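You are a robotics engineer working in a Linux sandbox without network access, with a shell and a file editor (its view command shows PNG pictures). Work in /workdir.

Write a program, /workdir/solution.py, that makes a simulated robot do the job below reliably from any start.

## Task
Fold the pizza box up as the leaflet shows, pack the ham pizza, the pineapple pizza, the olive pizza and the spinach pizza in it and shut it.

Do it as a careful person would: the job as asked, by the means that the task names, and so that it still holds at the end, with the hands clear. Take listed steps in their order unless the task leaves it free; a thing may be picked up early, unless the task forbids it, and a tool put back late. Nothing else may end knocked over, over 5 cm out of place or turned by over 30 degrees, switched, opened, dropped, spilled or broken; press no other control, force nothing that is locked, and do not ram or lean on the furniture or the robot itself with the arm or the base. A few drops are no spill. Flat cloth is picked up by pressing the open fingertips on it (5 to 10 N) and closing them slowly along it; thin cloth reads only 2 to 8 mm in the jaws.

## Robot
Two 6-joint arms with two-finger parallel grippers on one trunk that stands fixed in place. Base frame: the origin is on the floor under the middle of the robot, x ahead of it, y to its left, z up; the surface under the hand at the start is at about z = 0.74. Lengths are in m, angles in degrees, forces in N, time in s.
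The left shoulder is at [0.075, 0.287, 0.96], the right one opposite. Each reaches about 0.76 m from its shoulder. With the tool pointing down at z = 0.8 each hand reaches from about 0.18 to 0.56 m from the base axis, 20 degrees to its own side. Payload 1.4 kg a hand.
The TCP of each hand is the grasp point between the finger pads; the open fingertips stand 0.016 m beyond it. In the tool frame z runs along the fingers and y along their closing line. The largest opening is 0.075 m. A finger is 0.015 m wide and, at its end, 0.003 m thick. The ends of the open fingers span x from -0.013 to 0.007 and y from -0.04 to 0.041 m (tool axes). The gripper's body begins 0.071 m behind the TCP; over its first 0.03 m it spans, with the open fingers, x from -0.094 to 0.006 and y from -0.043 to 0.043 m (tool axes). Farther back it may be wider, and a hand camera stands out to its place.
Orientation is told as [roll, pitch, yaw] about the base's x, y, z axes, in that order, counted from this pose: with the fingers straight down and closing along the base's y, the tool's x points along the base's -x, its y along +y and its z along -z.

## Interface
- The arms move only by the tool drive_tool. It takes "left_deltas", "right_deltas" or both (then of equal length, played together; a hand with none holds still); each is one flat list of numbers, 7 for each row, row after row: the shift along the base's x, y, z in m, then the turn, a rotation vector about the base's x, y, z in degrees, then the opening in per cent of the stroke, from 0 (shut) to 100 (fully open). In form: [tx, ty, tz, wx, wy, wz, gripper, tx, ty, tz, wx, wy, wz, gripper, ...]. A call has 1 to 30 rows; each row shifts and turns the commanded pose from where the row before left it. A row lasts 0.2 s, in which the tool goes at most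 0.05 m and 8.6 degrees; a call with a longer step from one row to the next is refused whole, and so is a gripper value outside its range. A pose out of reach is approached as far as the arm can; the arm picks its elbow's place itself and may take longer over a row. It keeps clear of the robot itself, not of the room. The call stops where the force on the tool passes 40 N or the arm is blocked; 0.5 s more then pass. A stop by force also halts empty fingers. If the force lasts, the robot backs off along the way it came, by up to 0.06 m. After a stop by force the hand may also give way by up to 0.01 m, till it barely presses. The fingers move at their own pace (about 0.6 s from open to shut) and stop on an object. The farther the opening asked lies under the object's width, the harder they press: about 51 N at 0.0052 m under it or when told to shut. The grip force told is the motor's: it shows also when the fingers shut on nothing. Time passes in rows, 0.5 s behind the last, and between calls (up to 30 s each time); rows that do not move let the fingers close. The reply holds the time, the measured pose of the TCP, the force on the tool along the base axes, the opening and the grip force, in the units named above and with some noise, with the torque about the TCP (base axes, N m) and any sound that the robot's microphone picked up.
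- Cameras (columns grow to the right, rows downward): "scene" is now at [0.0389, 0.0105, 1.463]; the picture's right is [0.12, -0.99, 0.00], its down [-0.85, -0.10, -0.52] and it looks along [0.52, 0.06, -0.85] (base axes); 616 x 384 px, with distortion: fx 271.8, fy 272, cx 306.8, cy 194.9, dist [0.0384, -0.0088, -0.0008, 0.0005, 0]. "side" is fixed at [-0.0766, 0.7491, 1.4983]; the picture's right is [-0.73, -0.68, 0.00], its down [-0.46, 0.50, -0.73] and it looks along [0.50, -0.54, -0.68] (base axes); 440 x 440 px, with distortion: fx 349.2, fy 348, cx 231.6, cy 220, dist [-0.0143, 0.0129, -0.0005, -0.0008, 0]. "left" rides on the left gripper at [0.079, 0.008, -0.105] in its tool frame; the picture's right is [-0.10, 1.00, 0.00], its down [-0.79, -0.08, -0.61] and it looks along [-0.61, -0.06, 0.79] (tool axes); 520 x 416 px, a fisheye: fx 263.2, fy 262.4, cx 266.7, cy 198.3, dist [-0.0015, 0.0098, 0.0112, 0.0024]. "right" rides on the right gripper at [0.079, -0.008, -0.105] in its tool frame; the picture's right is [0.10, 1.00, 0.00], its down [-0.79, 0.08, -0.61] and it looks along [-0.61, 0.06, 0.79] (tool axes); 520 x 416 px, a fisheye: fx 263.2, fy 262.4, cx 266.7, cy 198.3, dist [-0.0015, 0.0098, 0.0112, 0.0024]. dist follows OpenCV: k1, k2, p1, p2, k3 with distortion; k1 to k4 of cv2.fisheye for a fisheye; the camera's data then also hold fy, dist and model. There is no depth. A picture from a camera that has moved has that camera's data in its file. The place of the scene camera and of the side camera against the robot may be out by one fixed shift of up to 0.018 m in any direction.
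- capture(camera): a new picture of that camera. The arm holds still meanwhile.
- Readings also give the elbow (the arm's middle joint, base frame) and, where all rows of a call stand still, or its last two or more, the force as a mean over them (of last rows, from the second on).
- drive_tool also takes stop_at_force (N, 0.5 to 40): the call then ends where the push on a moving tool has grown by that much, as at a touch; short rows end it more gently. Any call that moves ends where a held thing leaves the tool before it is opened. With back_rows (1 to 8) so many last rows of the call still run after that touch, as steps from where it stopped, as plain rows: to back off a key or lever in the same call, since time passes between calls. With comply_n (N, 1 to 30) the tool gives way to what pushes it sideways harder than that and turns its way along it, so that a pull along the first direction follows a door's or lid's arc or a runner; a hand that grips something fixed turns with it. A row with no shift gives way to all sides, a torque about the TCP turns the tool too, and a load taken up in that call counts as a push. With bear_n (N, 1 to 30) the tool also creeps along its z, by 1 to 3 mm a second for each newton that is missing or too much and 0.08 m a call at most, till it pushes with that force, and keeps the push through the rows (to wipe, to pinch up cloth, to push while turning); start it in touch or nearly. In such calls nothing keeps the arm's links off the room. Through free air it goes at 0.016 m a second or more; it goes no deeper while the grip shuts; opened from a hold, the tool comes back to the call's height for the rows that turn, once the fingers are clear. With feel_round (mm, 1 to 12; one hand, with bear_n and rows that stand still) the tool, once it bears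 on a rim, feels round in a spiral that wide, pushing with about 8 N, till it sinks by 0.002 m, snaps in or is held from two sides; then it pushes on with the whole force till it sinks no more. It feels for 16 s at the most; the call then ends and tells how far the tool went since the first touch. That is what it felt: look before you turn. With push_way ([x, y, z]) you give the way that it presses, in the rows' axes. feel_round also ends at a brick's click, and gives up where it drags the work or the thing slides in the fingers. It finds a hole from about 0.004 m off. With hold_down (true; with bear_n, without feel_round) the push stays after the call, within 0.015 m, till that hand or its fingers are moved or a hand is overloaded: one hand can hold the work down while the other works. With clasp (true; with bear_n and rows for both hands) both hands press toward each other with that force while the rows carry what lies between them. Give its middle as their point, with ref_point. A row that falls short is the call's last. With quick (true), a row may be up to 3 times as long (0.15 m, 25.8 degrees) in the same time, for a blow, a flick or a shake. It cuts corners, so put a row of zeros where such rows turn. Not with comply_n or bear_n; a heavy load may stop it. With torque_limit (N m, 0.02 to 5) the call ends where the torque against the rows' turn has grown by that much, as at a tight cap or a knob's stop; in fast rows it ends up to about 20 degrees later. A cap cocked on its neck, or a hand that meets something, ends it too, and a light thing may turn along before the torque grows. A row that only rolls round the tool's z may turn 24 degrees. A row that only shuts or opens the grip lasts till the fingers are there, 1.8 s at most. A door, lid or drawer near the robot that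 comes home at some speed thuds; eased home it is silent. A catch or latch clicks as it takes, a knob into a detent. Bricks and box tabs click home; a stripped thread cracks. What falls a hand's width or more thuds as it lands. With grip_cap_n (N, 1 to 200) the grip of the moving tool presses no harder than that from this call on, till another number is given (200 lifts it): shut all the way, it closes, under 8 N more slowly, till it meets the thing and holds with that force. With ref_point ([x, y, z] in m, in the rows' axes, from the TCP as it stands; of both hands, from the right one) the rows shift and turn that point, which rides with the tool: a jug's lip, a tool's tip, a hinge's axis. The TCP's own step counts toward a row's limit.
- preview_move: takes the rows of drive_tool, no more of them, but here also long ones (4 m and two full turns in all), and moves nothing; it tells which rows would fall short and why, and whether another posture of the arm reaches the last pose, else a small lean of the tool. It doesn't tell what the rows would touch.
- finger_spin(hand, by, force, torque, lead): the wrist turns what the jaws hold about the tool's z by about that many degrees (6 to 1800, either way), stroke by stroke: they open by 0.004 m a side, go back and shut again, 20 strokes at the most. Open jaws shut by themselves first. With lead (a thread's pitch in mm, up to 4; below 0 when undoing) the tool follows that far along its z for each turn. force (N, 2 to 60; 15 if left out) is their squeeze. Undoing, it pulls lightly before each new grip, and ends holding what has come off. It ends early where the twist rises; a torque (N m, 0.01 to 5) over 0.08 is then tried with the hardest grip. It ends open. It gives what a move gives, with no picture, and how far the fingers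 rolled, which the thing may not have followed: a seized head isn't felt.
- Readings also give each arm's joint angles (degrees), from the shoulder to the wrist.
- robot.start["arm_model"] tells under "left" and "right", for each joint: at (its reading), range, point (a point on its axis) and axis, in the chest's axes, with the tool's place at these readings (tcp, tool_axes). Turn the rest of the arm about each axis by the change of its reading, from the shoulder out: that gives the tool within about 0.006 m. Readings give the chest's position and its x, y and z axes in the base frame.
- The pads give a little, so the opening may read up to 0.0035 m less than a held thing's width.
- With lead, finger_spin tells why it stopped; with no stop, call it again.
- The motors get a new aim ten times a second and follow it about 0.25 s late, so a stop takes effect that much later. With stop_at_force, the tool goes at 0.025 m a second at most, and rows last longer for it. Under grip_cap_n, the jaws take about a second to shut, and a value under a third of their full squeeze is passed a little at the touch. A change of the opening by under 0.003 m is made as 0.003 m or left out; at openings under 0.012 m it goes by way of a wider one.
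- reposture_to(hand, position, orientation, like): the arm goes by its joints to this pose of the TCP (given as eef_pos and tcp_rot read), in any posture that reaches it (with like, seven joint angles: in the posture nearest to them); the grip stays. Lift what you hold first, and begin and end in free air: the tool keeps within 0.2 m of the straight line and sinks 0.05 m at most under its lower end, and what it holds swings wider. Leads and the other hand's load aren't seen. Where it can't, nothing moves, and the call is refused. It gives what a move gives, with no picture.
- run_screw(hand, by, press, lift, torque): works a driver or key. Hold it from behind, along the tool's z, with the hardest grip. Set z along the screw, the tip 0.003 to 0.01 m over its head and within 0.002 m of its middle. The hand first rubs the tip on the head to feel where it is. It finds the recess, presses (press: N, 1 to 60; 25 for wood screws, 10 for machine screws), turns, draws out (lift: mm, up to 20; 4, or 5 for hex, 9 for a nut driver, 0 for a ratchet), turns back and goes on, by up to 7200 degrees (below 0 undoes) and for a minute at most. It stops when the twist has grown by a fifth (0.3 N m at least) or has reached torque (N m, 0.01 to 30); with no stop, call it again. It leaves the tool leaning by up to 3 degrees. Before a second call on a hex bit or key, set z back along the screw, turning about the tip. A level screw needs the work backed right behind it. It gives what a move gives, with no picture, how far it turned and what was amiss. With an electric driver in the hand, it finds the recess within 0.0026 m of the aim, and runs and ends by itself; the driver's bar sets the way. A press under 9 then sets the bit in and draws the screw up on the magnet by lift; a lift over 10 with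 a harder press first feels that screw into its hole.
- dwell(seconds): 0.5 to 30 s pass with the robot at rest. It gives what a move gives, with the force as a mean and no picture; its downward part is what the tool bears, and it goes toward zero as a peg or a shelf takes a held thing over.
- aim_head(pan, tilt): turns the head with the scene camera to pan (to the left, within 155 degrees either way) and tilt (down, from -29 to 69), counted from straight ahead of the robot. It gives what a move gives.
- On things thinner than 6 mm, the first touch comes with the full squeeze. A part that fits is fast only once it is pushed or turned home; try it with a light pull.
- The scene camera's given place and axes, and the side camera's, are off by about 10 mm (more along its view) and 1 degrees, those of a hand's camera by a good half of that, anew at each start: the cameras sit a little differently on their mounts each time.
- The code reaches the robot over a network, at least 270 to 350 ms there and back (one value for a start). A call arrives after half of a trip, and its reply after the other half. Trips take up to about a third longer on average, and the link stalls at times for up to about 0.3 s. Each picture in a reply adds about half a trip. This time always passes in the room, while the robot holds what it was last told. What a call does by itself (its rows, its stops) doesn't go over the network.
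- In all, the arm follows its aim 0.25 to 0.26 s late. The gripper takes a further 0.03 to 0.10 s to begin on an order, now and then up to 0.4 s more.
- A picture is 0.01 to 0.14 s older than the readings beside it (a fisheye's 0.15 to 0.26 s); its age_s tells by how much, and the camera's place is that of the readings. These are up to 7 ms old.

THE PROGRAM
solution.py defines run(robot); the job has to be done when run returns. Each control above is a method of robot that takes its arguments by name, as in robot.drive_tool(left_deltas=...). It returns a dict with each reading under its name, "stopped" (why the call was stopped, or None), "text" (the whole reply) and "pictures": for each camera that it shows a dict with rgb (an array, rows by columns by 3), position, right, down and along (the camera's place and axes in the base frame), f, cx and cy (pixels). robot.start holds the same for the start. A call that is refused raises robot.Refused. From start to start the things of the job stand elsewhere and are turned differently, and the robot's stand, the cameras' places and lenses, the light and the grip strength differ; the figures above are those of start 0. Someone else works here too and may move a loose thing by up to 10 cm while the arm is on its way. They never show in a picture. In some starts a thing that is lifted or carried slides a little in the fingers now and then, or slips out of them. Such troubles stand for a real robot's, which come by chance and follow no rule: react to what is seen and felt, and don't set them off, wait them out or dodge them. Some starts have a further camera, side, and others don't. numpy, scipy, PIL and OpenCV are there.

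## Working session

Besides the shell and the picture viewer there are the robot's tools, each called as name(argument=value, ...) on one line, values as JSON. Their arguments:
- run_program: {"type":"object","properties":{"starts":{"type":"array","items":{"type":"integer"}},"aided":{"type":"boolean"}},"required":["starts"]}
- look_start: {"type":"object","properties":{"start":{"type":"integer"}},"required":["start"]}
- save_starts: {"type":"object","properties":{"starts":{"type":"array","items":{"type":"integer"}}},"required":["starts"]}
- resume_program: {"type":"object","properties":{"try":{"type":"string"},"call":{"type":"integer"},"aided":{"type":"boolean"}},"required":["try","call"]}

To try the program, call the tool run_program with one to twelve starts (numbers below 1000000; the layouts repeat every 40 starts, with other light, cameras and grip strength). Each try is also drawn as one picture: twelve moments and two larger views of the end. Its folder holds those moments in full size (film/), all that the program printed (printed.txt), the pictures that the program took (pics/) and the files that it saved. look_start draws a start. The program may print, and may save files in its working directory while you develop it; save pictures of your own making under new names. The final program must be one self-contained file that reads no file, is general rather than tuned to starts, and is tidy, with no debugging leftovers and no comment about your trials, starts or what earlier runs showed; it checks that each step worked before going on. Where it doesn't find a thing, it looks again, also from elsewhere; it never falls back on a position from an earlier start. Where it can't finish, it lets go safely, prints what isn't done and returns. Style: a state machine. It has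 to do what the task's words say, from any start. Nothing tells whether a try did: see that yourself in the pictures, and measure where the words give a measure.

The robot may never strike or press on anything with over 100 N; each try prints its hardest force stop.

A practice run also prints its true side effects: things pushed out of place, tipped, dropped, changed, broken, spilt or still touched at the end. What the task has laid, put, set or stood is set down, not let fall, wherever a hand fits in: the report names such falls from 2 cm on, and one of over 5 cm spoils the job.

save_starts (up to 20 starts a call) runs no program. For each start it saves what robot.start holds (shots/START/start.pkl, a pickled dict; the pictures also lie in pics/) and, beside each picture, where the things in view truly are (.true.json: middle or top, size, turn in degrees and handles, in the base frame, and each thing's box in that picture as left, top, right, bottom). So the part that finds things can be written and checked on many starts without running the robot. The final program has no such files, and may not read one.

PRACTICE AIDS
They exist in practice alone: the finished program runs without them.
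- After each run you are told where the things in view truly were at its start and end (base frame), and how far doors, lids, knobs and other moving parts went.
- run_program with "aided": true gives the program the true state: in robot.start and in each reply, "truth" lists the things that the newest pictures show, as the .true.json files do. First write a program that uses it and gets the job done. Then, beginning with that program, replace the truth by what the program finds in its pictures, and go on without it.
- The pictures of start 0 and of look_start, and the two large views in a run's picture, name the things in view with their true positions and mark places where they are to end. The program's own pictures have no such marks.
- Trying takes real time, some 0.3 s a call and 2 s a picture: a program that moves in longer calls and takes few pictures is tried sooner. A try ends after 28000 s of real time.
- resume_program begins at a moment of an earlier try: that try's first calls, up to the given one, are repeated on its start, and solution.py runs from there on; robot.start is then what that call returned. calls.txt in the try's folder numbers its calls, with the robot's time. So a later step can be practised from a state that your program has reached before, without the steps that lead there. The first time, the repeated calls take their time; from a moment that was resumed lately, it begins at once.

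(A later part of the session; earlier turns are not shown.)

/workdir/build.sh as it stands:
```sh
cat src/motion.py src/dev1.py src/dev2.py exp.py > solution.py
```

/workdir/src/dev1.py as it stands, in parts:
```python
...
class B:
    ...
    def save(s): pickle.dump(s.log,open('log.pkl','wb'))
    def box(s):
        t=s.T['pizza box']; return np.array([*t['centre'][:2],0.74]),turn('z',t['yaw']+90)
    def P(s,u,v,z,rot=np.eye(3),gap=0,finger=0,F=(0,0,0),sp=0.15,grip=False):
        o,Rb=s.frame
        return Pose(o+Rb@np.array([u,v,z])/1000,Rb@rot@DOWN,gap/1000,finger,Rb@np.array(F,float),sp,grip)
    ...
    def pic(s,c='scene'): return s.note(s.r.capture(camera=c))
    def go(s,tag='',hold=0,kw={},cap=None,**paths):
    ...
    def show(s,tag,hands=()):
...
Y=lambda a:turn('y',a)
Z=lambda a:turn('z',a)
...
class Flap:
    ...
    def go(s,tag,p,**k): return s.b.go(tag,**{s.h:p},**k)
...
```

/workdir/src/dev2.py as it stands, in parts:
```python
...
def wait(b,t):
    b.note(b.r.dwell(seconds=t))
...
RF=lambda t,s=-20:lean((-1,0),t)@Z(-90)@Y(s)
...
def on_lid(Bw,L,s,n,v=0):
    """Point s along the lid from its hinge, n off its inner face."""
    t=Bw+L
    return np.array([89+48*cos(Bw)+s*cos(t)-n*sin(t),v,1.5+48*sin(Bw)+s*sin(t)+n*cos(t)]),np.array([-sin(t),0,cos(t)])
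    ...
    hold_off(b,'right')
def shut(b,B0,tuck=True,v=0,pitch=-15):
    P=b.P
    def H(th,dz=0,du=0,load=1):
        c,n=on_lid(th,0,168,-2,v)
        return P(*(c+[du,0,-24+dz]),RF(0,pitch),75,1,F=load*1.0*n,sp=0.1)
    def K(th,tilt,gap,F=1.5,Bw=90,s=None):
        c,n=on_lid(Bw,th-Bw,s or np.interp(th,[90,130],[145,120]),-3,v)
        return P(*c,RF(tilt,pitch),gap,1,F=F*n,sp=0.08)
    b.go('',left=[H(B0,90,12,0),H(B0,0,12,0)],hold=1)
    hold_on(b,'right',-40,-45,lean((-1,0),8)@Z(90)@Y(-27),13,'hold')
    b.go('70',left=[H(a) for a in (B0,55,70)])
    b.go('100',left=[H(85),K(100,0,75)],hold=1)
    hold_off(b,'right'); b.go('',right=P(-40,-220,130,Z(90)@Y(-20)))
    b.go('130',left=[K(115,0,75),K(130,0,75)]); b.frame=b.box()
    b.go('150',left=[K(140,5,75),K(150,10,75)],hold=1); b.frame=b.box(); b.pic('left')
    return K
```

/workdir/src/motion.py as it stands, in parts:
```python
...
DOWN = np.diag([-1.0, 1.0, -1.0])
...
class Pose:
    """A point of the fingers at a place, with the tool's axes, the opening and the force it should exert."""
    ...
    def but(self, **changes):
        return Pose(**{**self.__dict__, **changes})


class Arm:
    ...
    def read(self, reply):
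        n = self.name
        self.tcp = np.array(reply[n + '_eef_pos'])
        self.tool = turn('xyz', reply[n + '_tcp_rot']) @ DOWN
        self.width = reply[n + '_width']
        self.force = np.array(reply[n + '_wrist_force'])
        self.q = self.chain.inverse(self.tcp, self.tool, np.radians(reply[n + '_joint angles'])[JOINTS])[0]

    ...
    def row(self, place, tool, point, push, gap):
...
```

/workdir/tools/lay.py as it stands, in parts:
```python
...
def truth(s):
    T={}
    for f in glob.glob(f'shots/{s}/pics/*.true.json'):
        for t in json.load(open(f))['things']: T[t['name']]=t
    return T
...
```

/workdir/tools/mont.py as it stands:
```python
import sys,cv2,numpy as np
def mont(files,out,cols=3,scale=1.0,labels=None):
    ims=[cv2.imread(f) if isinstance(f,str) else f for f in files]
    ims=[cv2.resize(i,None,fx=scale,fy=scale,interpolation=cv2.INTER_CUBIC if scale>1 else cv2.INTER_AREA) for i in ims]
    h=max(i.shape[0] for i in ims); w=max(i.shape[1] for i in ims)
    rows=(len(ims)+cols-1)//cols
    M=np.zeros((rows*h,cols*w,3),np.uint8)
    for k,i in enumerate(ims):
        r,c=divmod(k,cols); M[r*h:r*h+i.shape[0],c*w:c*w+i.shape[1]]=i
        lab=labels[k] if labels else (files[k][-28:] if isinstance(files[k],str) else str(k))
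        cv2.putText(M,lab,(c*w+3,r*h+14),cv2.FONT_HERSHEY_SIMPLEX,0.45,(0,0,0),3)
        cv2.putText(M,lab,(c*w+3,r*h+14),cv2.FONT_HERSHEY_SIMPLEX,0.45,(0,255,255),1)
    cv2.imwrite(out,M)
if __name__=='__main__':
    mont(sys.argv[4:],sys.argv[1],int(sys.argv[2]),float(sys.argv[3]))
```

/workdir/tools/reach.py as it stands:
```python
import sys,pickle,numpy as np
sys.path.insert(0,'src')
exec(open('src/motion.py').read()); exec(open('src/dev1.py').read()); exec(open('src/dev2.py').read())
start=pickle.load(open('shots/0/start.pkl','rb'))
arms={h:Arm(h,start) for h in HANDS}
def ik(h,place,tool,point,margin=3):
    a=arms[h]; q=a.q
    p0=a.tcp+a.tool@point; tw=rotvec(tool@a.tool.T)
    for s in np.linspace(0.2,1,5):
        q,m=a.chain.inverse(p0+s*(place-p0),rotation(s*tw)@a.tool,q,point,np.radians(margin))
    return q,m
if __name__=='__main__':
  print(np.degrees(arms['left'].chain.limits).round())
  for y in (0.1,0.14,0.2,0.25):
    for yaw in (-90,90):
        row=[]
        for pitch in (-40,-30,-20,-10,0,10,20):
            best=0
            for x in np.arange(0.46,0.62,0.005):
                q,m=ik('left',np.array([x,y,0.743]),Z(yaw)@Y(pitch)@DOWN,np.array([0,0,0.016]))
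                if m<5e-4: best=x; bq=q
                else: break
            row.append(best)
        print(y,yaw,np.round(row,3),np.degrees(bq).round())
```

View /workdir/runs/060_start0/film.png

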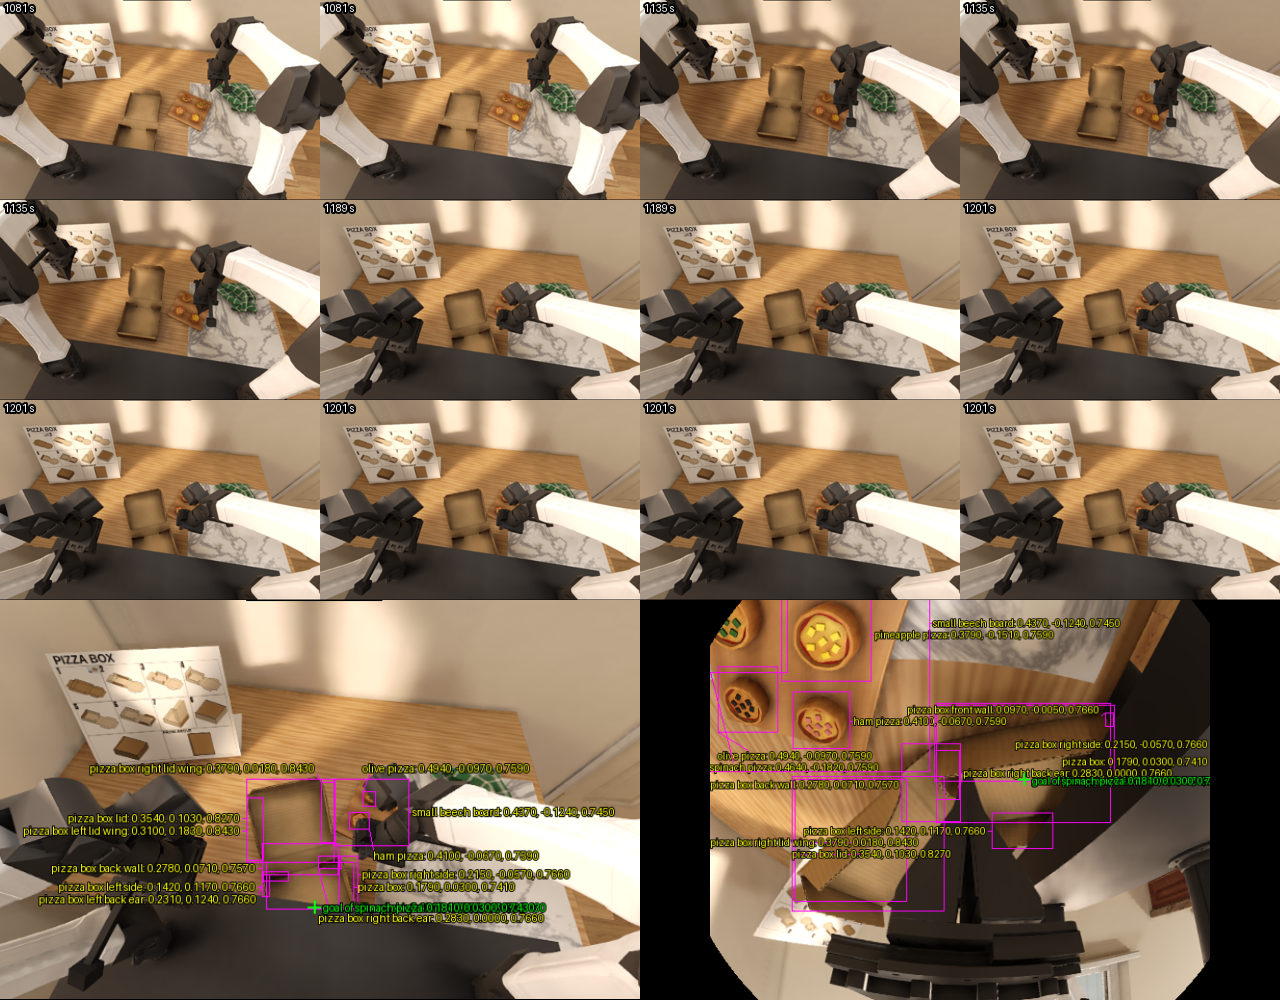

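```bash
cd /workdir && python3 tools/lay.py; python3 - <<'E'
import sys; sys.path.insert(0,'/workdir/tools')
from lay import *
for s in (0,1,2,3,7,12): 
    T=truth(s); print(s,{k:v for k,v in T.get('box leaflet',{}).items() if k!='box'},[n for n in T if 'pizza' not in n])
E
```

```text
0 [0.373, 0.142] -2.0 board [ 0.44 -0.12] 4 ymax -0.00 gap 0.001  || 1 [0.412, 0.193] -12.0 board [ 0.47 -0.1 ] 4 ymax 0.00 gap 0.014 
2 [0.351, 0.068] 4.0 board [ 0.44 -0.19] 4 ymax -0.08 gap 0.021  || 3 [0.411, 0.162] -8.0 board [ 0.53 -0.15] 4 ymax -0.05 gap 0.043 
4 [0.371, 0.069] -8.0 board [ 0.42 -0.23] 4 ymax -0.13 gap 0.051  || 5 [0.323, 0.174] -9.0 board [ 0.36 -0.13] 4 ymax -0.02 gap 0.052 
6 [0.351, 0.187] -5.0 board [ 0.39 -0.1 ] 4 ymax 0.01 gap 0.025  || 7 [0.293, 0.25] -6.0 board [ 0.46 -0.08] 4 ymax 0.06 gap 0.033 
8 [0.388, 0.05] 8.0 board [ 0.45 -0.22] 4 ymax -0.09 gap 0.017  || 9 [0.292, 0.205] -14.0 board [ 0.45 -0.13] 4 ymax -0.03 gap 0.027 
10 [0.345, 0.14] -27.0 board [ 0.35 -0.21] 4 ymax -0.11 gap 0.041  || 11 [0.374, 0.179] -16.0 board [ 0.39 -0.17] 4 ymax -0.07 gap 0.067 
12 [0.364, 0.24] 4.0 board [ 0.44 -0.05] 4 ymax 0.04 gap 0.057  || 13 [0.342, 0.167] -10.0 board [ 0.38 -0.1 ] 4 ymax 0.02 gap 0.009 
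14 [0.369, 0.044] 19.0 board [ 0.4  -0.23] 4 ymax -0.11 gap 0.031  || 15 [0.431, 0.226] 7.0 board [ 0.41 -0.09] 4 ymax 0.01 gap 0.077 
16 [0.41, 0.139] 2.0 board [ 0.54 -0.14] 4 ymax -0.03 gap 0.026  || 17 [0.33, 0.206] 4.0 board [ 0.36 -0.06] 4 ymax 0.04 gap 0.019 
18 [0.393, 0.075] -2.0 board [ 0.44 -0.2 ] 4 ymax -0.10 gap 0.032  || 19 [0.441, 0.204] 3.0 board [ 0.49 -0.13] 4 ymax -0.01 gap 0.079 
20 [0.394, 0.307] -8.0 board [ 0.48 -0.03] 4 ymax 0.08 gap 0.062  || 21 [0.322, 0.116] -8.0 board [ 0.42 -0.16] 4 ymax -0.03 gap -0.014 
22 [0.36, 0.225] 6.0 board [ 0.4  -0.04] 4 ymax 0.05 gap 0.027  || 23 [0.298, 0.182] 2.0 board [ 0.37 -0.08] 4 ymax 0.02 gap 0.020 
24 [0.331, 0.151] -17.0 board [ 0.47 -0.17] 4 ymax -0.04 gap 0.007  || 25 [0.383, 0.164] -2.0 board [ 0.5  -0.14] 4 ymax -0.02 gap 0.036 
26 [0.379, 0.2] -16.0 board [ 0.53 -0.14] 4 ymax -0.03 gap 0.019  || 27 [0.392, 0.043] 12.0 board [ 0.46 -0.21] 4 ymax -0.09 gap 0.011 
28 [0.43, 0.242] -12.0 board [ 0.47 -0.05] 4 ymax 0.06 gap 0.041  || 29 [0.302, 0.081] 24.0 board [ 0.36 -0.21] 4 ymax -0.12 gap 0.025 
30 [0.286, 0.196] -21.0 board [ 0.36 -0.14] 4 ymax -0.03 gap 0.014  || 31 [0.362, 0.171] -5.0 board [ 0.46 -0.12] 4 ymax 0.00 gap 0.022 
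32 [0.34, 0.173] -16.0 board [ 0.42 -0.14] 4 ymax -0.02 gap 0.003  || 33 [0.349, 0.211] 0.0 board [ 0.36 -0.07] 4 ymax 0.03 gap 0.043 
34 [0.409, 0.198] -2.0 board [ 0.47 -0.07] 4 ymax 0.05 gap 0.008  || 35 [0.368, 0.163] -9.0 board [ 0.43 -0.18] 4 ymax -0.07 gap 0.063 
36 [0.351, 0.16] -8.0 board [ 0.43 -0.09] 4 ymax 0.01 gap -0.004  || 37 [0.376, 0.083] -9.0 board [ 0.42 -0.19] 4 ymax -0.08 gap 0.003 
38 [0.353, 0.233] -15.0 board [ 0.5  -0.08] 4 ymax 0.03 gap 0.025  || 39 [0.296, 0.154] 13.0 board [ 0.31 -0.15] 4 ymax -0.05 gap 0.042 
0 {} ['small beech board', 'napkin']
1 {} ['small beech board']
2 {} ['small beech board']
3 {} []
7 {} []
12 {} ['small beech board']
```

View /workdir/tmp/m.png

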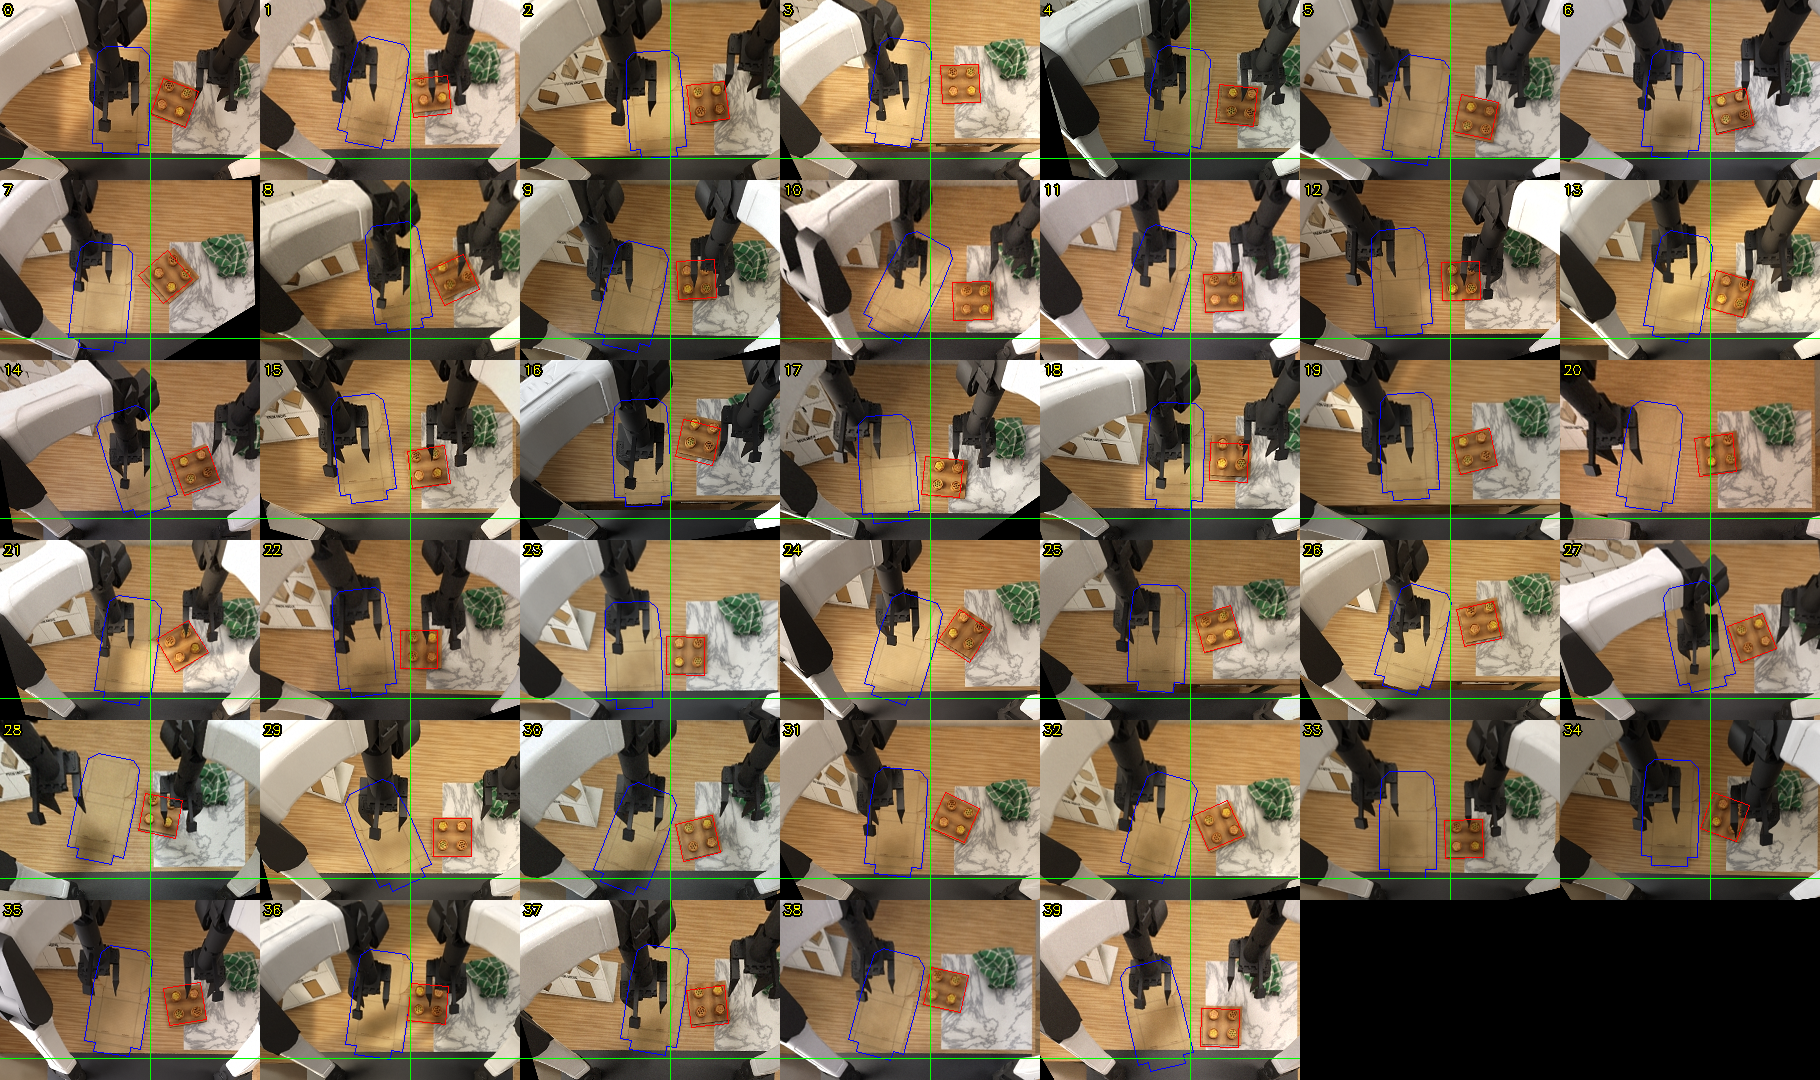

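```bash
cd /workdir && python3 - <<'E'
import sys; sys.path.insert(0,'/workdir/tools')
from reach import *
for yaw,tilt in ((35,20),(35,25),(45,25),(35,30)):
  R=Z(yaw)@Y(-tilt); row=[]
  for y in (0.14,0.17,0.2,0.23,0.25):
    best=0
    for x in np.arange(0.25,0.62,0.005):
        q,m=ik('right',np.array([x,y,0.745]),R@DOWN,np.array([0,0,0.016]))
        if m<5e-4: best=x
    row.append(best)
  print(yaw,tilt,np.round(row,3))
R=Z(35)@Y(-25)
for x,y in ((0.26,-0.2),(0.26,-0.1),(0.37,-0.28),(0.59,-0.19),(0.58,-0.08),(0.53,0.02)):
    q,m=ik('right',np.array([x,y,0.752]),R@DOWN,np.array([0,0,0.016])); print(x,y,np.degrees(q).round(),round(m,4))
E
cat >> src/dev2.py <<'E'
def pack(b,name,u,v):
    R=Z(35)@Y(-24)@DOWN; c=np.array(b.T[name]['centre']); c[2]=0.75
    spot=(-0.001,0.012)
    G=lambda p,h,gap,**k:Pose(p+[0,0,h/1000],R,gap/1000,spot=spot,**k)
    b.go('',right=[G(c,100,75),G(c,30,75)],hold=1)
    b.go('down',right=G(c,6,75,speed=0.05),hold=2)
    b.go('grip',right=G(c,6,52,grip=True),hold=8,cap=4.5)
    b.go('lift',right=G(c,100,52,grip=True),hold=1)
    o,Rb=b.box(); p=o+Rb@np.array([u,v,3])/1000
    b.go('over',right=[G(p,90,52,grip=True),G(p,40,52,grip=True)],hold=1)
    b.go('set',right=G(p,3,52,grip=True,speed=0.05),hold=2)
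    print(1000*Rb.T@(np.array(b.T[name]['centre'])-o),b.T[name]['tilt'])
    b.R.want.gap=b.R.width
    b.go('open',right=G(p,3,62),hold=3)
    q=G(p,3,62); q.place=q.place+0.1*(Z(35)@Y(-10))[:,2]
    b.go('up',right=q)
    print(1000*Rb.T@(np.array(b.T[name]['centre'])-o),b.T[name]['tilt'])
E
cat > exp.py <<'E'
def run(robot):
    b=B(robot,('059_start0',370)); b.frame=b.box(); P=b.P
    b.strict=False
    for name,u,v in (('ham pizza',33,34),('olive pizza',-31,34),('pineapple pizza',33,-32),('spinach pizza',-31,-32)):
        pack(b,name,u,v)
    b.go('away',right=P(0,-250,200),hold=2,cap=200); b.pic(); b.show('end')
    b.save()
E
sh build.sh
```

```text
35 20 [0.435 0.395 0.345 0.28  0.   ]
35 25 [0.47  0.435 0.39  0.33  0.28 ]
45 25 [0.47  0.435 0.395 0.34  0.295]
35 30 [0.5   0.47  0.425 0.375 0.335]
0.26 -0.2 [ 25.   3. 162.  -9.  86.  -9.] 0.0
0.26 -0.1 [ 47.  13. 148.  -6.  95.  10.] 0.0
0.37 -0.28 [ -0.  19. 139.   1.  76. -33.] 0.0001
0.59 -0.19 [ 10.  58.  68.  31.  80. -23.] 0.0001
0.58 -0.08 [ 22.  64.  57.  35.  85. -12.] 0.0
0.53 0.02 [34. 64. 56. 35. 90. -1.] 0.0
```

resume_program(try="059_start0", call=370, aided=true)

```text
start 0: the program ran to its end; ended at 1224 s after 34 calls; force stops 0; side effects: none; picture: runs/061_start0/film.png
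truly, at the start (base frame, m): pizza box middle [0.373, 0.142, 0.741], turned -92.0 degrees; ham pizza middle [0.41, -0.065, 0.759], turned 70.0 degrees; pizza box inside top [0.374, 0.142, 0.743], turned -92.0 degrees; pineapple pizza middle [0.379, -0.15, 0.759], turned 140.0 degrees; olive pizza middle [0.494, -0.096, 0.759], turned -150.0 degrees; spinach pizza middle [0.463, -0.181, 0.759], turned -80.0 degrees; small beech board middle [0.437, -0.123, 0.745], turned 70.0 degrees; pizza box right front ear middle [0.254, 0.028, 0.741], turned to -0.0 degrees (shut 90.0, open 0.0); pizza box front wall middle [0.26, 0.146, 0.741], turned to -0.0 degrees (shut 90.0, open 0.0); pizza box wall top middle [0.232, 0.147, 0.741], turned to -0.0 degrees (shut 90.0, open 0.0); pizza box inner wall middle [0.205, 0.148, 0.741], turned to 0.0 degrees (shut 90.0, open 0.0); pizza box right side middle [0.369, 0.024, 0.741], turned to 0.0 degrees (shut 90.0, open 0.0); pizza box left front ear middle [0.262, 0.264, 0.741], turned to -0.0 degrees (shut 90.0, open 0.0); pizza box left side middle [0.376, 0.261, 0.741], turned to 0.0 degrees (shut 90.0, open 0.0); napkin middle [0.536, -0.398, 0.759], its own corners [[0.519, -0.476, 0.741], [0.457, -0.378, 0.741], [0.627, -0.301, 0.741], [0.66, -0.479, 0.741]], 32% lying open; pizza box right back ear middle [0.482, 0.021, 0.741], turned to 0.0 degrees (shut 90.0, open 0.0)
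truly, at the end (base frame, m): pizza box middle [0.317, 0.087, 0.741], turned -85.0 degrees; ham pizza middle [0.344, 0.127, 0.752], turned 75.0 degrees; pizza box inside top [0.319, 0.087, 0.743], turned -85.0 degrees; pineapple pizza middle [0.351, 0.06, 0.752], turned 141.0 degrees; olive pizza middle [0.299, 0.095, 0.752], turned -104.0 degrees; spinach pizza middle [0.286, 0.051, 0.761], turned -76.0 degrees; pizza box right side middle [0.326, -0.007, 0.766], turned to 89.1 degrees (shut 90.0, open 0.0); small beech board middle [0.437, -0.125, 0.745], turned 70.0 degrees; pizza box right front ear middle [0.237, 0.014, 0.766], turned to 89.6 degrees (shut 90.0, open 0.0); pizza box right back ear middle [0.408, 0.027, 0.766], turned to 92.0 degrees (shut 90.0, open 0.0); pizza box right lid wing middle [0.512, 0.016, 0.836], turned to 94.0 degrees (shut 90.0, open 0.0); pizza box wall top middle [0.231, 0.079, 0.79], turned to 87.6 degrees (shut 90.0, open 0.0); pizza box inner wall middle [0.235, 0.079, 0.766], turned to 91.6 degrees (shut 90.0, open 0.0); pizza box front wall middle [0.228, 0.079, 0.766], turned to 89.4 degrees (shut 90.0, open 0.0); pizza box left lid wing middle [0.495, 0.194, 0.836], turned to 88.1 degrees (shut 90.0, open 0.0); pizza box back wall middle [0.425, 0.097, 0.756], turned to 36.8 degrees (shut 90.0, open 0.0)
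truly, parts that move: pizza box right front ear turns from 90 (shut) to 0 (open) degrees: -0 at the start, -0 to 89.6 on the way, 89.6 at the end; pizza box front wall turns from 90 (shut) to 0 (open) degrees: -0 at the start, -0 to 89.4 on the way, 89.4 at the end; pizza box wall top turns from 90 (shut) to 0 (open) degrees: -0 at the start, -0 to 87.7 on the way, 87.6 at the end; pizza box inner wall turns from 90 (shut) to 0 (open) degrees: 0 at the start, 0 to 91.6 on the way, 91.6 at the end; pizza box right side turns from 90 (shut) to 0 (open) degrees: 0 at the start, 0 to 89.1 on the way, 89.1 at the end; pizza box left front ear turns from 90 (shut) to 0 (open) degrees: -0 at the start, -0 to -0 on the way, -0 at the end; pizza box left side turns from 90 (shut) to 0 (open) degrees: 0 at the start, 0 to 89.2 on the way, 89.2 at the end; pizza box right back ear turns from 90 (shut) to 0 (open) degrees: 0 at the start, 0 to 92 on the way, 92 at the end
-2 -2 7] F[1 0 -1] M[0 0 0] w61/0 | 321 131 741 0  
378 up R[22 25 101] e[3 3 -4] F[0 2 3] M[-1 0 -1] w62/0 | 321 131 741 0  
[28. 35. 12.] 0
380 down R[174 -230 16] e[1 -2 0] F[-2 -1 -2] M[0 -1 0] w73/0 | 321 131 741 0  
381 grip R[174 -230 16] e[1 -2 0] F[0 0 -5] M[0 -1 1] w43/5 | 321 131 741 0  
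382 lift R[175 -229 105] e[2 -1 -5] F[1 1 4] M[0 1 0] w43/4 | 321 131 741 0  
383 over R[-36 32 39] e[-5 -2 -4] F[-1 -1 -2] M[1 -1 -1] w43/5 | 321 131 741 0  
384 set R[-34 36 14] e[-3 2 8] F[1 1 -6] M[1 -1 0] w43/5 | 321 131 741 0  
[-36.  38.  12.] 0
385 open R[-31 34 15] e[-3 2 9] F[1 0 0] M[0 0 0] w61/0 | 317 133 741 -1  
STOP None ["right hand out of reach, approached as far as the arm can: row 1 (row 1: the arm would meet the robot's body; short by 0.019 m and 1.0 degrees)"]
386 up R[-30 35 11] e[0 0 0] F[1 3 2] M[-1 0 -1] w61/0 | 317 133 741 -1  
[-39.  40.  12.] 0
388 down R[40 -245 19] e[-1 -3 3] F[0 0 -4] M[0 -1 1] w75/0 | 317 87 741 5 bw=37 
389 grip R[40 -246 18] e[-1 -3 2] F[1 -1 -4] M[0 -1 0] w40/8 | 317 87 741 5  
390 lift R[45 -245 114] e[4 -2 4] F[1 0 4] M[0 1 0] w40/6 | 317 87 741 5  
391 over R[29 -34 45] e[-4 -2 2] F[-1 -1 -2] M[1 -1 -1] w40/6 | 317 87 741 5  
392 set R[29 -35 14] e[-4 -3 8] F[0 -1 -7] M[1 0 0] w40/7 | 317 87 741 5  
[ 29.3507 -31.6786  12.    ] 1
393 open R[33 -33 11] e[0 -1 5] F[1 0 -2] M[0 -1 -1] w61/0 | 317 87 741 5  
394 up R[23 -36 108] e[5 5 4] F[1 2 3] M[-1 0 -1] w61/0 | 317 87 741 5  
[ 31.5174 -29.8606  12.    ] 0
396 down R[123 -286 20] e[0 -5 4] F[0 -1 -3] M[1 -1 0] w75/0 | 317 87 741 5  
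397 grip R[122 -286 18] e[-1 -4 2] F[-1 1 -3] M[0 -1 0] w42/6 | 317 87 741 5  
398 lift R[127 -286 113] e[4 -4 3] F[2 0 4] M[0 1 1] w42/6 | 317 87 741 5  
399 over R[-36 -36 43] e[-5 -4 0] F[-1 -1 -3] M[1 -1 -1] w42/6 | 317 87 741 5  
STOP None ["right hand out of reach, approached as far as the arm can: row 1 (row 1: the arm would meet the robot's body; short by 0.008 m and 0.0 degrees)"]
400 set R[-33 -34 39] e[0 0 0] F[0 0 -4] M[1 -1 -1] w42/6 | 317 87 741 5  
[-32.762  -30.2598  40.    ] 1
STOP None ["right hand out of reach, approached as far as the arm can: row 1 (row 1: the arm would meet the robot's body; short by 0.028 m and 1.0 degrees)"]
401 open R[-32 -33 40] e[0 0 0] F[-1 0 -3] M[0 -1 -1] w52/0 | 317 87 741 5  
402 up R[-45 -41 96] e[1 0 -8] F[0 2 4] M[-1 0 -1] w61/0 | 317 87 741 5  
[-34.0196 -33.1612  21.    ] 26
403 away R[-13 -210 192] e[1 -3 -8] F[7 4 3] M[0 1 -1] w0/39 | 317 87 741 5  
404 end | 317 87 741 5
```

```bash
cd /workdir
python3 - <<'E'
s=open('/workdir/src/dev2.py').read()
i=s.index('def shut('); j=s.index('def pack(')
s=s[:i]+'''def shut(b,B0,v=0,pitch=-12):
    P=b.P
    def H(th,dz=0,du=0,load=1):
        c,n=on_lid(th,0,168,-2,v)
        return P(*(c+[du,0,-18+dz]),RF(0,pitch),75,1,F=load*1.0*n,sp=0.1)
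    def K(th,tilt,gap,F=1.5,Bw=90,s=None):
        c,n=on_lid(Bw,th-Bw,s or np.interp(th,[90,130],[148,120]),-3,v)
        return P(*c,RF(tilt,pitch),gap,1,F=F*n,sp=0.08)
    b.go('land',left=[H(B0,90,22,0),H(B0,0,22,0)],hold=1)
    b.go('55',left=[H(a) for a in (B0,55)]); b.frame=b.box()
    b.go('70',left=[H(a) for a in (70,)]); b.frame=b.box()
    b.go('85',left=[H(85)]); b.frame=b.box()
    b.go('100',left=[K(100,0,75)],hold=1); b.frame=b.box()
    b.go('115',left=[K(115,0,75)]); b.frame=b.box()
    b.go('130',left=[K(130,0,75)]); b.frame=b.box()
    b.go('150',left=[K(140,5,75),K(150,10,75)],hold=1); b.frame=b.box(); b.pic('left')
    return K
'''+s[j:]
open('/workdir/src/dev2.py','w').write(s)
E
cat > exp.py <<'E'
def run(robot):
    b=B(robot,('061_start0',404)); b.frame=b.box(); P=b.P
    b.go('',right=P(0,-350,220))
    K=shut(b,37)
    b.go('160',left=[K(158,19,60),K(160,19,46)],hold=2); b.pic('left'); b.show('')
    b.save()
E
sh build.sh
```

```text
(no output)
```

resume_program(try="061_start0", call=404, aided=true)

```text
start 0: the program ran to its end; ended at 1247 s after 11 calls; force stops 0; side effects: pizza box lid is still touched; pizza box flap is still touched; picture: runs/062_start0/film.png
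truly, at the start (base frame, m): pizza box middle [0.373, 0.142, 0.741], turned -92.0 degrees; ham pizza middle [0.41, -0.065, 0.759], turned 70.0 degrees; pizza box inside top [0.374, 0.142, 0.743], turned -92.0 degrees; pineapple pizza middle [0.379, -0.15, 0.759], turned 140.0 degrees; olive pizza middle [0.494, -0.096, 0.759], turned -150.0 degrees; spinach pizza middle [0.463, -0.181, 0.759], turned -80.0 degrees; small beech board middle [0.437, -0.123, 0.745], turned 70.0 degrees; pizza box right front ear middle [0.254, 0.028, 0.741], turned to -0.0 degrees (shut 90.0, open 0.0); pizza box front wall middle [0.26, 0.146, 0.741], turned to -0.0 degrees (shut 90.0, open 0.0); pizza box wall top middle [0.232, 0.147, 0.741], turned to -0.0 degrees (shut 90.0, open 0.0); pizza box inner wall middle [0.205, 0.148, 0.741], turned to 0.0 degrees (shut 90.0, open 0.0); pizza box right side middle [0.369, 0.024, 0.741], turned to 0.0 degrees (shut 90.0, open 0.0); pizza box left front ear middle [0.262, 0.264, 0.741], turned to -0.0 degrees (shut 90.0, open 0.0); pizza box left side middle [0.376, 0.261, 0.741], turned to 0.0 degrees (shut 90.0, open 0.0); napkin middle [0.536, -0.398, 0.759], its own corners [[0.519, -0.476, 0.741], [0.457, -0.378, 0.741], [0.627, -0.301, 0.741], [0.66, -0.479, 0.741]], 32% lying open; pizza box right back ear middle [0.482, 0.021, 0.741], turned to 0.0 degrees (shut 90.0, open 0.0)
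truly, at the end (base frame, m): pizza box middle [0.283, 0.085, 0.741], turned -83.0 degrees; pizza box inside top [0.285, 0.085, 0.743], turned -83.0 degrees; pineapple pizza middle [0.32, 0.059, 0.752], turned 143.0 degrees; spinach pizza middle [0.256, 0.05, 0.761], turned -75.0 degrees; pizza box lid flap middle [0.217, 0.076, 0.846], turned to 100.8 degrees (shut 90.0, open 0.0); pizza box lid middle [0.296, 0.087, 0.827], turned to 62.8 degrees (shut 90.0, open 0.0); pizza box wall top middle [0.198, 0.074, 0.79], turned to 87.5 degrees (shut 90.0, open 0.0); pizza box inner wall middle [0.202, 0.074, 0.766], turned to 91.6 degrees (shut 90.0, open 0.0); pizza box front wall middle [0.194, 0.073, 0.766], turned to 89.4 degrees (shut 90.0, open 0.0); pizza box left lid wing middle [0.274, 0.175, 0.812], turned to 88.1 degrees (shut 90.0, open 0.0); pizza box left front ear middle [0.19, 0.138, 0.766], turned to 89.6 degrees (shut 90.0, open 0.0); pizza box right lid wing middle [0.297, -0.002, 0.812], turned to 93.9 degrees (shut 90.0, open 0.0); pizza box left side middle [0.271, 0.178, 0.766], turned to 89.1 degrees (shut 90.0, open 0.0); pizza box right side middle [0.295, -0.009, 0.766], turned to 89.1 degrees (shut 90.0, open 0.0); pizza box back wall middle [0.371, 0.096, 0.766], turned to 90.6 degrees (shut 90.0, open 0.0); pizza box left back ear middle [0.358, 0.162, 0.766], turned to 93.0 degrees (shut 90.0, open 0.0)
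truly, parts that move: pizza box right front ear turns from 90 (shut) to 0 (open) degrees: -0 at the start, -0 to -0 on the way, -0 at the end; pizza box front wall turns from 90 (shut) to 0 (open) degrees: -0 at the start, -0 to 89.4 on the way, 89.4 at the end; pizza box wall top turns from 90 (shut) to 0 (open) degrees: -0 at the start, -0 to 87.7 on the way, 87.5 at the end; pizza box inner wall turns from 90 (shut) to 0 (open) degrees: 0 at the start, 0 to 91.6 on the way, 91.6 at the end; pizza box right side turns from 90 (shut) to 0 (open) degrees: 0 at the start, 0 to 89.1 on the way, 89.1 at the end; pizza box left front ear turns from 90 (shut) to 0 (open) degrees: -0 at the start, -0 to 89.6 on the way, 89.6 at the end; pizza box left side turns from 90 (shut) to 0 (open) degrees: 0 at the start, 0 to 89.2 on the way, 89.1 at the end; pizza box right back ear turns from 90 (shut) to 0 (open) degrees: 0 at the start, 0 to 92 on the way, 91.9 at the end
406 land L[274 7 107] e[-11 7 -5] F[6 -3 -1] M[-1 0 -1] w75/0 MISS 0.082 | 317 87 741 5 bw=37 fw=89 iw=92 lbe=93 lfe=90 llw=88 ls=89 flap=69 rbe=92 rfe=90 rlw=94 rs=89 wt=88 
407 55 L[232 -1 157] e[-5 3 -2] F[-10 6 -3] M[-1 0 0] w75/0 MISS 0.013 | 295 85 741 6 bw=49 
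408 70 L[170 -2 186] e[-2 1 0] F[-7 4 -3] M[0 0 1] w75/0 | 287 85 741 7 bw=66 lid=3 
409 85 L[105 1 195] e[-5 1 -3] F[-6 5 -3] M[0 -1 1] w75/0 | 287 85 741 7 bw=82 lid=5 
410 100 L[62 3 187] e[-5 3 -2] F[-7 4 -2] M[0 -1 1] w75/0 | 287 85 741 7 bw=91 lid=11 
411 115 L[32 2 168] e[-4 2 -1] F[-5 3 -3] M[0 0 1] w75/0 | 287 85 741 7 lid=26 
412 130 L[10 3 141] e[-4 3 -2] F[-5 4 -1] M[0 0 1] w75/0 | 287 85 741 7 lid=41 
413 150 L[-16 4 109] e[-5 5 -3] F[-4 4 -2] M[0 -1 1] w75/0 | 284 85 741 7 lid=61 
STOP stopped in row 3 (left hand): the held thing left the tool; the commanded pose is now the measured one ["left hand out of reach, approached as far as the arm can: row 2 (row 2: the arm would meet the robot's body; short by 0.013 m and 3.0 degrees)"]
415 160 L[-19 4 106] e[3 4 12] F[0 1 0] M[0 0 0] w58/2 | 283 85 741 7 lid=63 flap=101
```

```bash
cd /workdir
cat >> src/dev2.py <<'E'
def carry(b,x,y,yaw,u=10):
    P=b.P
    G=lambda z,gap,**k:P(u,94,z,Y(-5),gap,**k)
    b.go('',left=[G(110,36),G(30,36)],hold=1)
    b.go('pinch',left=G(30,3,grip=True),cap=20,hold=4)
    b.frame=(np.array([x,y,0.74]),Z(yaw))
    b.go('carry',left=G(30,3,grip=True,sp=0.08),hold=2)
    b.go('open',left=[G(30,24),G(110,24)],cap=200)
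    b.frame=b.box()
E
python3 - <<'E'
s=open('/workdir/src/dev2.py').read()
i=s.index('def shut('); j=s.index('def pack(')
s=s[:i]+'''def shutter(b,v=0,pitch=-12):
    P=b.P
    def H(Bw,L,dz=0,du=0,load=1):
        c,n=on_lid(Bw,L,168,-2,v)
        return P(*(c+[du,0,-18+dz]),RF(0,pitch),75,1,F=load*1.0*n,sp=0.1)
    def K(th,tilt,gap,F=1.5,Bw=90,s=None):
        c,n=on_lid(Bw,th-Bw,s or np.interp(th,[90,130],[148,120]),-3,v)
        return P(*c,RF(tilt,pitch),gap,1,F=F*n,sp=0.08)
    return H,K
'''+s[j:]
open('/workdir/src/dev2.py','w').write(s)
E
cat > exp.py <<'E'
def run(robot):
    b=B(robot,('062_start0',412)); b.frame=b.box(); P=b.P
    H,K=shutter(b)
    b.go('back',left=[K(110,0,75,0.5),H(75,18,load=0),H(55,18,load=0),H(42,16,0,15,0),H(42,16,80,15,0)])
    b.frame=b.box()
    carry(b,0.375,0.13,0)
    Bw,L=b.T['back wall']['now'],b.T['lid']['now']
    b.go('land',left=[P(50,50,280,RF(0,-12),75),H(Bw,L,70,22,0),H(Bw,L,0,22,0)],hold=1)
    b.go('60',left=[H(Bw,L),H(60,L)]); b.frame=b.box()
    b.go('75',left=[H(75,L)]); b.frame=b.box()
    b.go('115',left=[K(115,0,75)]); b.frame=b.box()
    b.go('130',left=[K(130,0,75)]); b.frame=b.box()
    b.go('150',left=[K(140,5,75),K(150,10,75)],hold=1); b.frame=b.box(); b.pic('left')
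    b.strict=False
    b.go('160',left=[K(158,19,64),K(160,19,56)],hold=2); b.pic('left'); b.show('')
    b.go('168',left=[K(168,23,54)],hold=2); b.pic('left'); b.show('')
    b.go('172',left=[K(172,18,54)],hold=2); b.pic('left'); b.show('')
    b.go('175',left=[K(173,14,62),K(175,5,75)],hold=2)
    b.go('180',left=[K(180,0,75,4)],hold=2)
    b.go('180',left=[K(180,0,75,8)],hold=2)
    wait(b,10); b.pic('left'); b.show('held')
    p=K(180,0,75,0)
    b.go('off',left=[p,p.but(place=p.place+[0,0,0.12])],hold=2)
    b.go('away',left=P(50,300,240),hold=2); b.pic(); b.show('end')
    wait(b,10); b.pic(); b.show('end')
    b.save()
E
sh build.sh
```

```text
(no output)
```

resume_program(try="062_start0", call=412, aided=true)

```text
start 0: the program ran to its end; ended at 1320 s after 28 calls; force stops 0; side effects: none; picture: runs/063_start0/film.png
truly, at the start (base frame, m): pizza box middle [0.373, 0.142, 0.741], turned -92.0 degrees; ham pizza middle [0.41, -0.065, 0.759], turned 70.0 degrees; pizza box inside top [0.374, 0.142, 0.743], turned -92.0 degrees; pineapple pizza middle [0.379, -0.15, 0.759], turned 140.0 degrees; olive pizza middle [0.494, -0.096, 0.759], turned -150.0 degrees; spinach pizza middle [0.463, -0.181, 0.759], turned -80.0 degrees; small beech board middle [0.437, -0.123, 0.745], turned 70.0 degrees; pizza box right front ear middle [0.254, 0.028, 0.741], turned to -0.0 degrees (shut 90.0, open 0.0); pizza box front wall middle [0.26, 0.146, 0.741], turned to -0.0 degrees (shut 90.0, open 0.0); pizza box wall top middle [0.232, 0.147, 0.741], turned to -0.0 degrees (shut 90.0, open 0.0); pizza box inner wall middle [0.205, 0.148, 0.741], turned to 0.0 degrees (shut 90.0, open 0.0); pizza box right side middle [0.369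, 0.024, 0.741], turned to 0.0 degrees (shut 90.0, open 0.0); pizza box left front ear middle [0.262, 0.264, 0.741], turned to -0.0 degrees (shut 90.0, open 0.0); pizza box left side middle [0.376, 0.261, 0.741], turned to 0.0 degrees (shut 90.0, open 0.0); napkin middle [0.536, -0.398, 0.759], its own corners [[0.519, -0.476, 0.741], [0.457, -0.378, 0.741], [0.627, -0.301, 0.741], [0.66, -0.479, 0.741]], 32% lying open; pizza box right back ear middle [0.482, 0.021, 0.741], turned to 0.0 degrees (shut 90.0, open 0.0)
truly, at the end (base frame, m): pizza box middle [0.331, 0.129, 0.741], turned -86.0 degrees; ham pizza middle [0.366, 0.17, 0.752], turned 73.0 degrees; pizza box inside top [0.333, 0.129, 0.743], turned -86.0 degrees; pineapple pizza middle [0.371, 0.102, 0.752], turned 139.0 degrees; olive pizza middle [0.32, 0.141, 0.752], turned -106.0 degrees; small beech board middle [0.437, -0.125, 0.745], turned 70.0 degrees; napkin middle [0.536, -0.398, 0.759], its own corners [[0.519, -0.476, 0.741], [0.457, -0.378, 0.741], [0.627, -0.301, 0.741], [0.66, -0.479, 0.741]], 32% lying open; pizza box left lid wing middle [0.329, 0.219, 0.773], turned to 88.5 degrees (shut 90.0, open 0.0); pizza box left side middle [0.325, 0.222, 0.766], turned to 90.5 degrees (shut 90.0, open 0.0); box leaflet middle [0.638, 0.548, 0.873], turned -75.0 degrees; pizza box left back ear middle [0.412, 0.201, 0.765], turned to 90.0 degrees (shut 90.0, open 0.0); pizza box right side middle [0.337, 0.035, 0.766], turned to 89.5 degrees (shut 90.0, open 0.0); pizza box left front ear middle [0.241, 0.188, 0.765], turned to 89.6 degrees (shut 90.0, open 0.0); pizza box right lid wing middle [0.34, 0.041, 0.773], turned to 93.7 degrees (shut 90.0, open 0.0); pizza box lid middle [0.338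, 0.129, 0.791], turned to 91.3 degrees (shut 90.0, open 0.0); pizza box back wall middle [0.421, 0.135, 0.766], turned to 87.3 degrees (shut 90.0, open 0.0)
truly, parts that move: pizza box right front ear turns from 90 (shut) to 0 (open) degrees: -0 at the start, -0 to 89.6 on the way, 89.6 at the end; pizza box front wall turns from 90 (shut) to 0 (open) degrees: -0 at the start, -0 to 89.4 on the way, 89.4 at the end; pizza box wall top turns from 90 (shut) to 0 (open) degrees: -0 at the start, -0 to 87.6 on the way, 86.9 at the end; pizza box inner wall turns from 90 (shut) to 0 (open) degrees: 0 at the start, 0 to 92.2 on the way, 92.2 at the end; pizza box right side turns from 90 (shut) to 0 (open) degrees: 0 at the start, 0 to 89.5 on the way, 89.5 at the end; pizza box left front ear turns from 90 (shut) to 0 (open) degrees: -0 at the start, -0 to 89.6 on the way, 89.6 at the end; pizza box left side turns from 90 (shut) to 0 (open) degrees: 0 at the start, 0 to 90.5 on the way, 90.5 at the end; pizza box right back ear turns from 90 (shut) to 0 (open) degrees: 0 at the start, 0 to 92 on the way, 91.9 at the end
413 back L[282 -28 265] e[49 -29 28] F[4 -2 1] M[0 0 -1] w75/0 MISS 0.071 | 285 84 741 7 bw=44 fw=89 iw=92 lbe=93 lfe=90 llw=88 ls=89 lid=16 flap=69 rbe=92 rfe=90 rlw=94 rs=89 wt=88 
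415 pinch L[31 94 26] e[-1 3 -4] F[1 0 -4] M[0 0 -1] w3/21 | 266 84 741 9 bw=41 ls=90 lid=15 wt=87 
416 carry L[33 94 27] e[0 1 -3] F[7 -1 0] M[0 1 -1] w3/22 | 354 130 742 1  
417 open L[41 93 108] e[8 -1 -2] F[2 2 3] M[-1 1 -1] w25/0 | 354 130 741 1 flap=74 
418 land L[265 -7 160] e[23 -7 6] F[6 -2 1] M[-1 0 0] w75/0 MISS 0.080 | 354 130 741 1  
419 60 L[160 4 182] e[-7 4 -5] F[-9 3 -3] M[-1 0 0] w75/0 MISS 0.034 | 346 130 741 1 bw=57 lid=18 
420 75 L[97 4 193] e[-7 4 -5] F[-7 2 -2] M[0 0 1] w75/0 | 346 130 741 1 bw=72 lid=22 
421 115 L[26 4 166] e[-10 4 -4] F[-6 2 -1] M[0 -1 1] w75/1 | 346 130 741 1 bw=90 lid=29 
422 130 L[7 4 141] e[-7 4 -3] F[-6 3 -1] M[0 0 1] w75/0 | 346 130 741 1 lid=42 
423 150 L[-17 3 107] e[-7 4 -5] F[-5 3 -2] M[0 -1 1] w75/0 | 342 131 741 2 lid=62 
425 160 L[-27 4 83] e[-11 6 -10] F[0 0 -5] M[-1 -1 1] w57/0 | 335 132 741 2 lid=75 flap=89 
426  | 335 132 741 2 lid=76 
427 168 L[-29 4 70] e[-8 5 -8] F[0 -1 -6] M[0 -1 1] w54/0 | 335 132 741 2 lid=85 flap=92 
428  | 335 132 741 2  
429 172 L[-27 4 66] e[-1 4 -3] F[4 -3 -2] M[0 2 -1] w54/0 | 339 131 741 2 lid=86 flap=93 
430  | 339 131 741 2  
431 175 L[-15 3 62] e[5 -1 -1] F[4 -3 -1] M[0 2 -1] w75/0 | 332 128 741 4 lid=85 
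432 180 L[-17 3 52] e[4 0 0] F[3 -2 -4] M[0 0 -1] w75/0 | 332 128 741 4 lid=90 flap=90 
433 180 L[-20 3 47] e[0 1 -6] F[0 0 -4] M[-1 2 -1] w75/0 | 331 129 741 4 lid=92 flap=89 
435 held | 331 129 741 4  
436 off L[-18 4 173] e[2 2 1] F[0 0 3] M[0 1 0] w75/0 | 331 129 741 4 lid=91 flap=88 
437 away L[70 302 238] e[-1 3 -2] F[9 2 4] M[1 1 1] w0/39 | 331 129 741 4 lbe=90 rs=90 
438 end | 331 129 741 4  
440 end | 331 129 741 4
```

```bash
cd /workdir
ls runs/063_start0/pics | tail -24; python3 tools/mont.py tmp/m.png 3 1.2 $(ls runs/063_start0/pics/*.png | tail -7 | head -6)
```

```text
500_left.json
500_left.png
502_left.json
502_left.png
504_left.json
504_left.png
506_left.json
506_left.png
512_left.json
512_left.png
515_scene.json
515_scene.png
517_scene.json
517_scene.png
```

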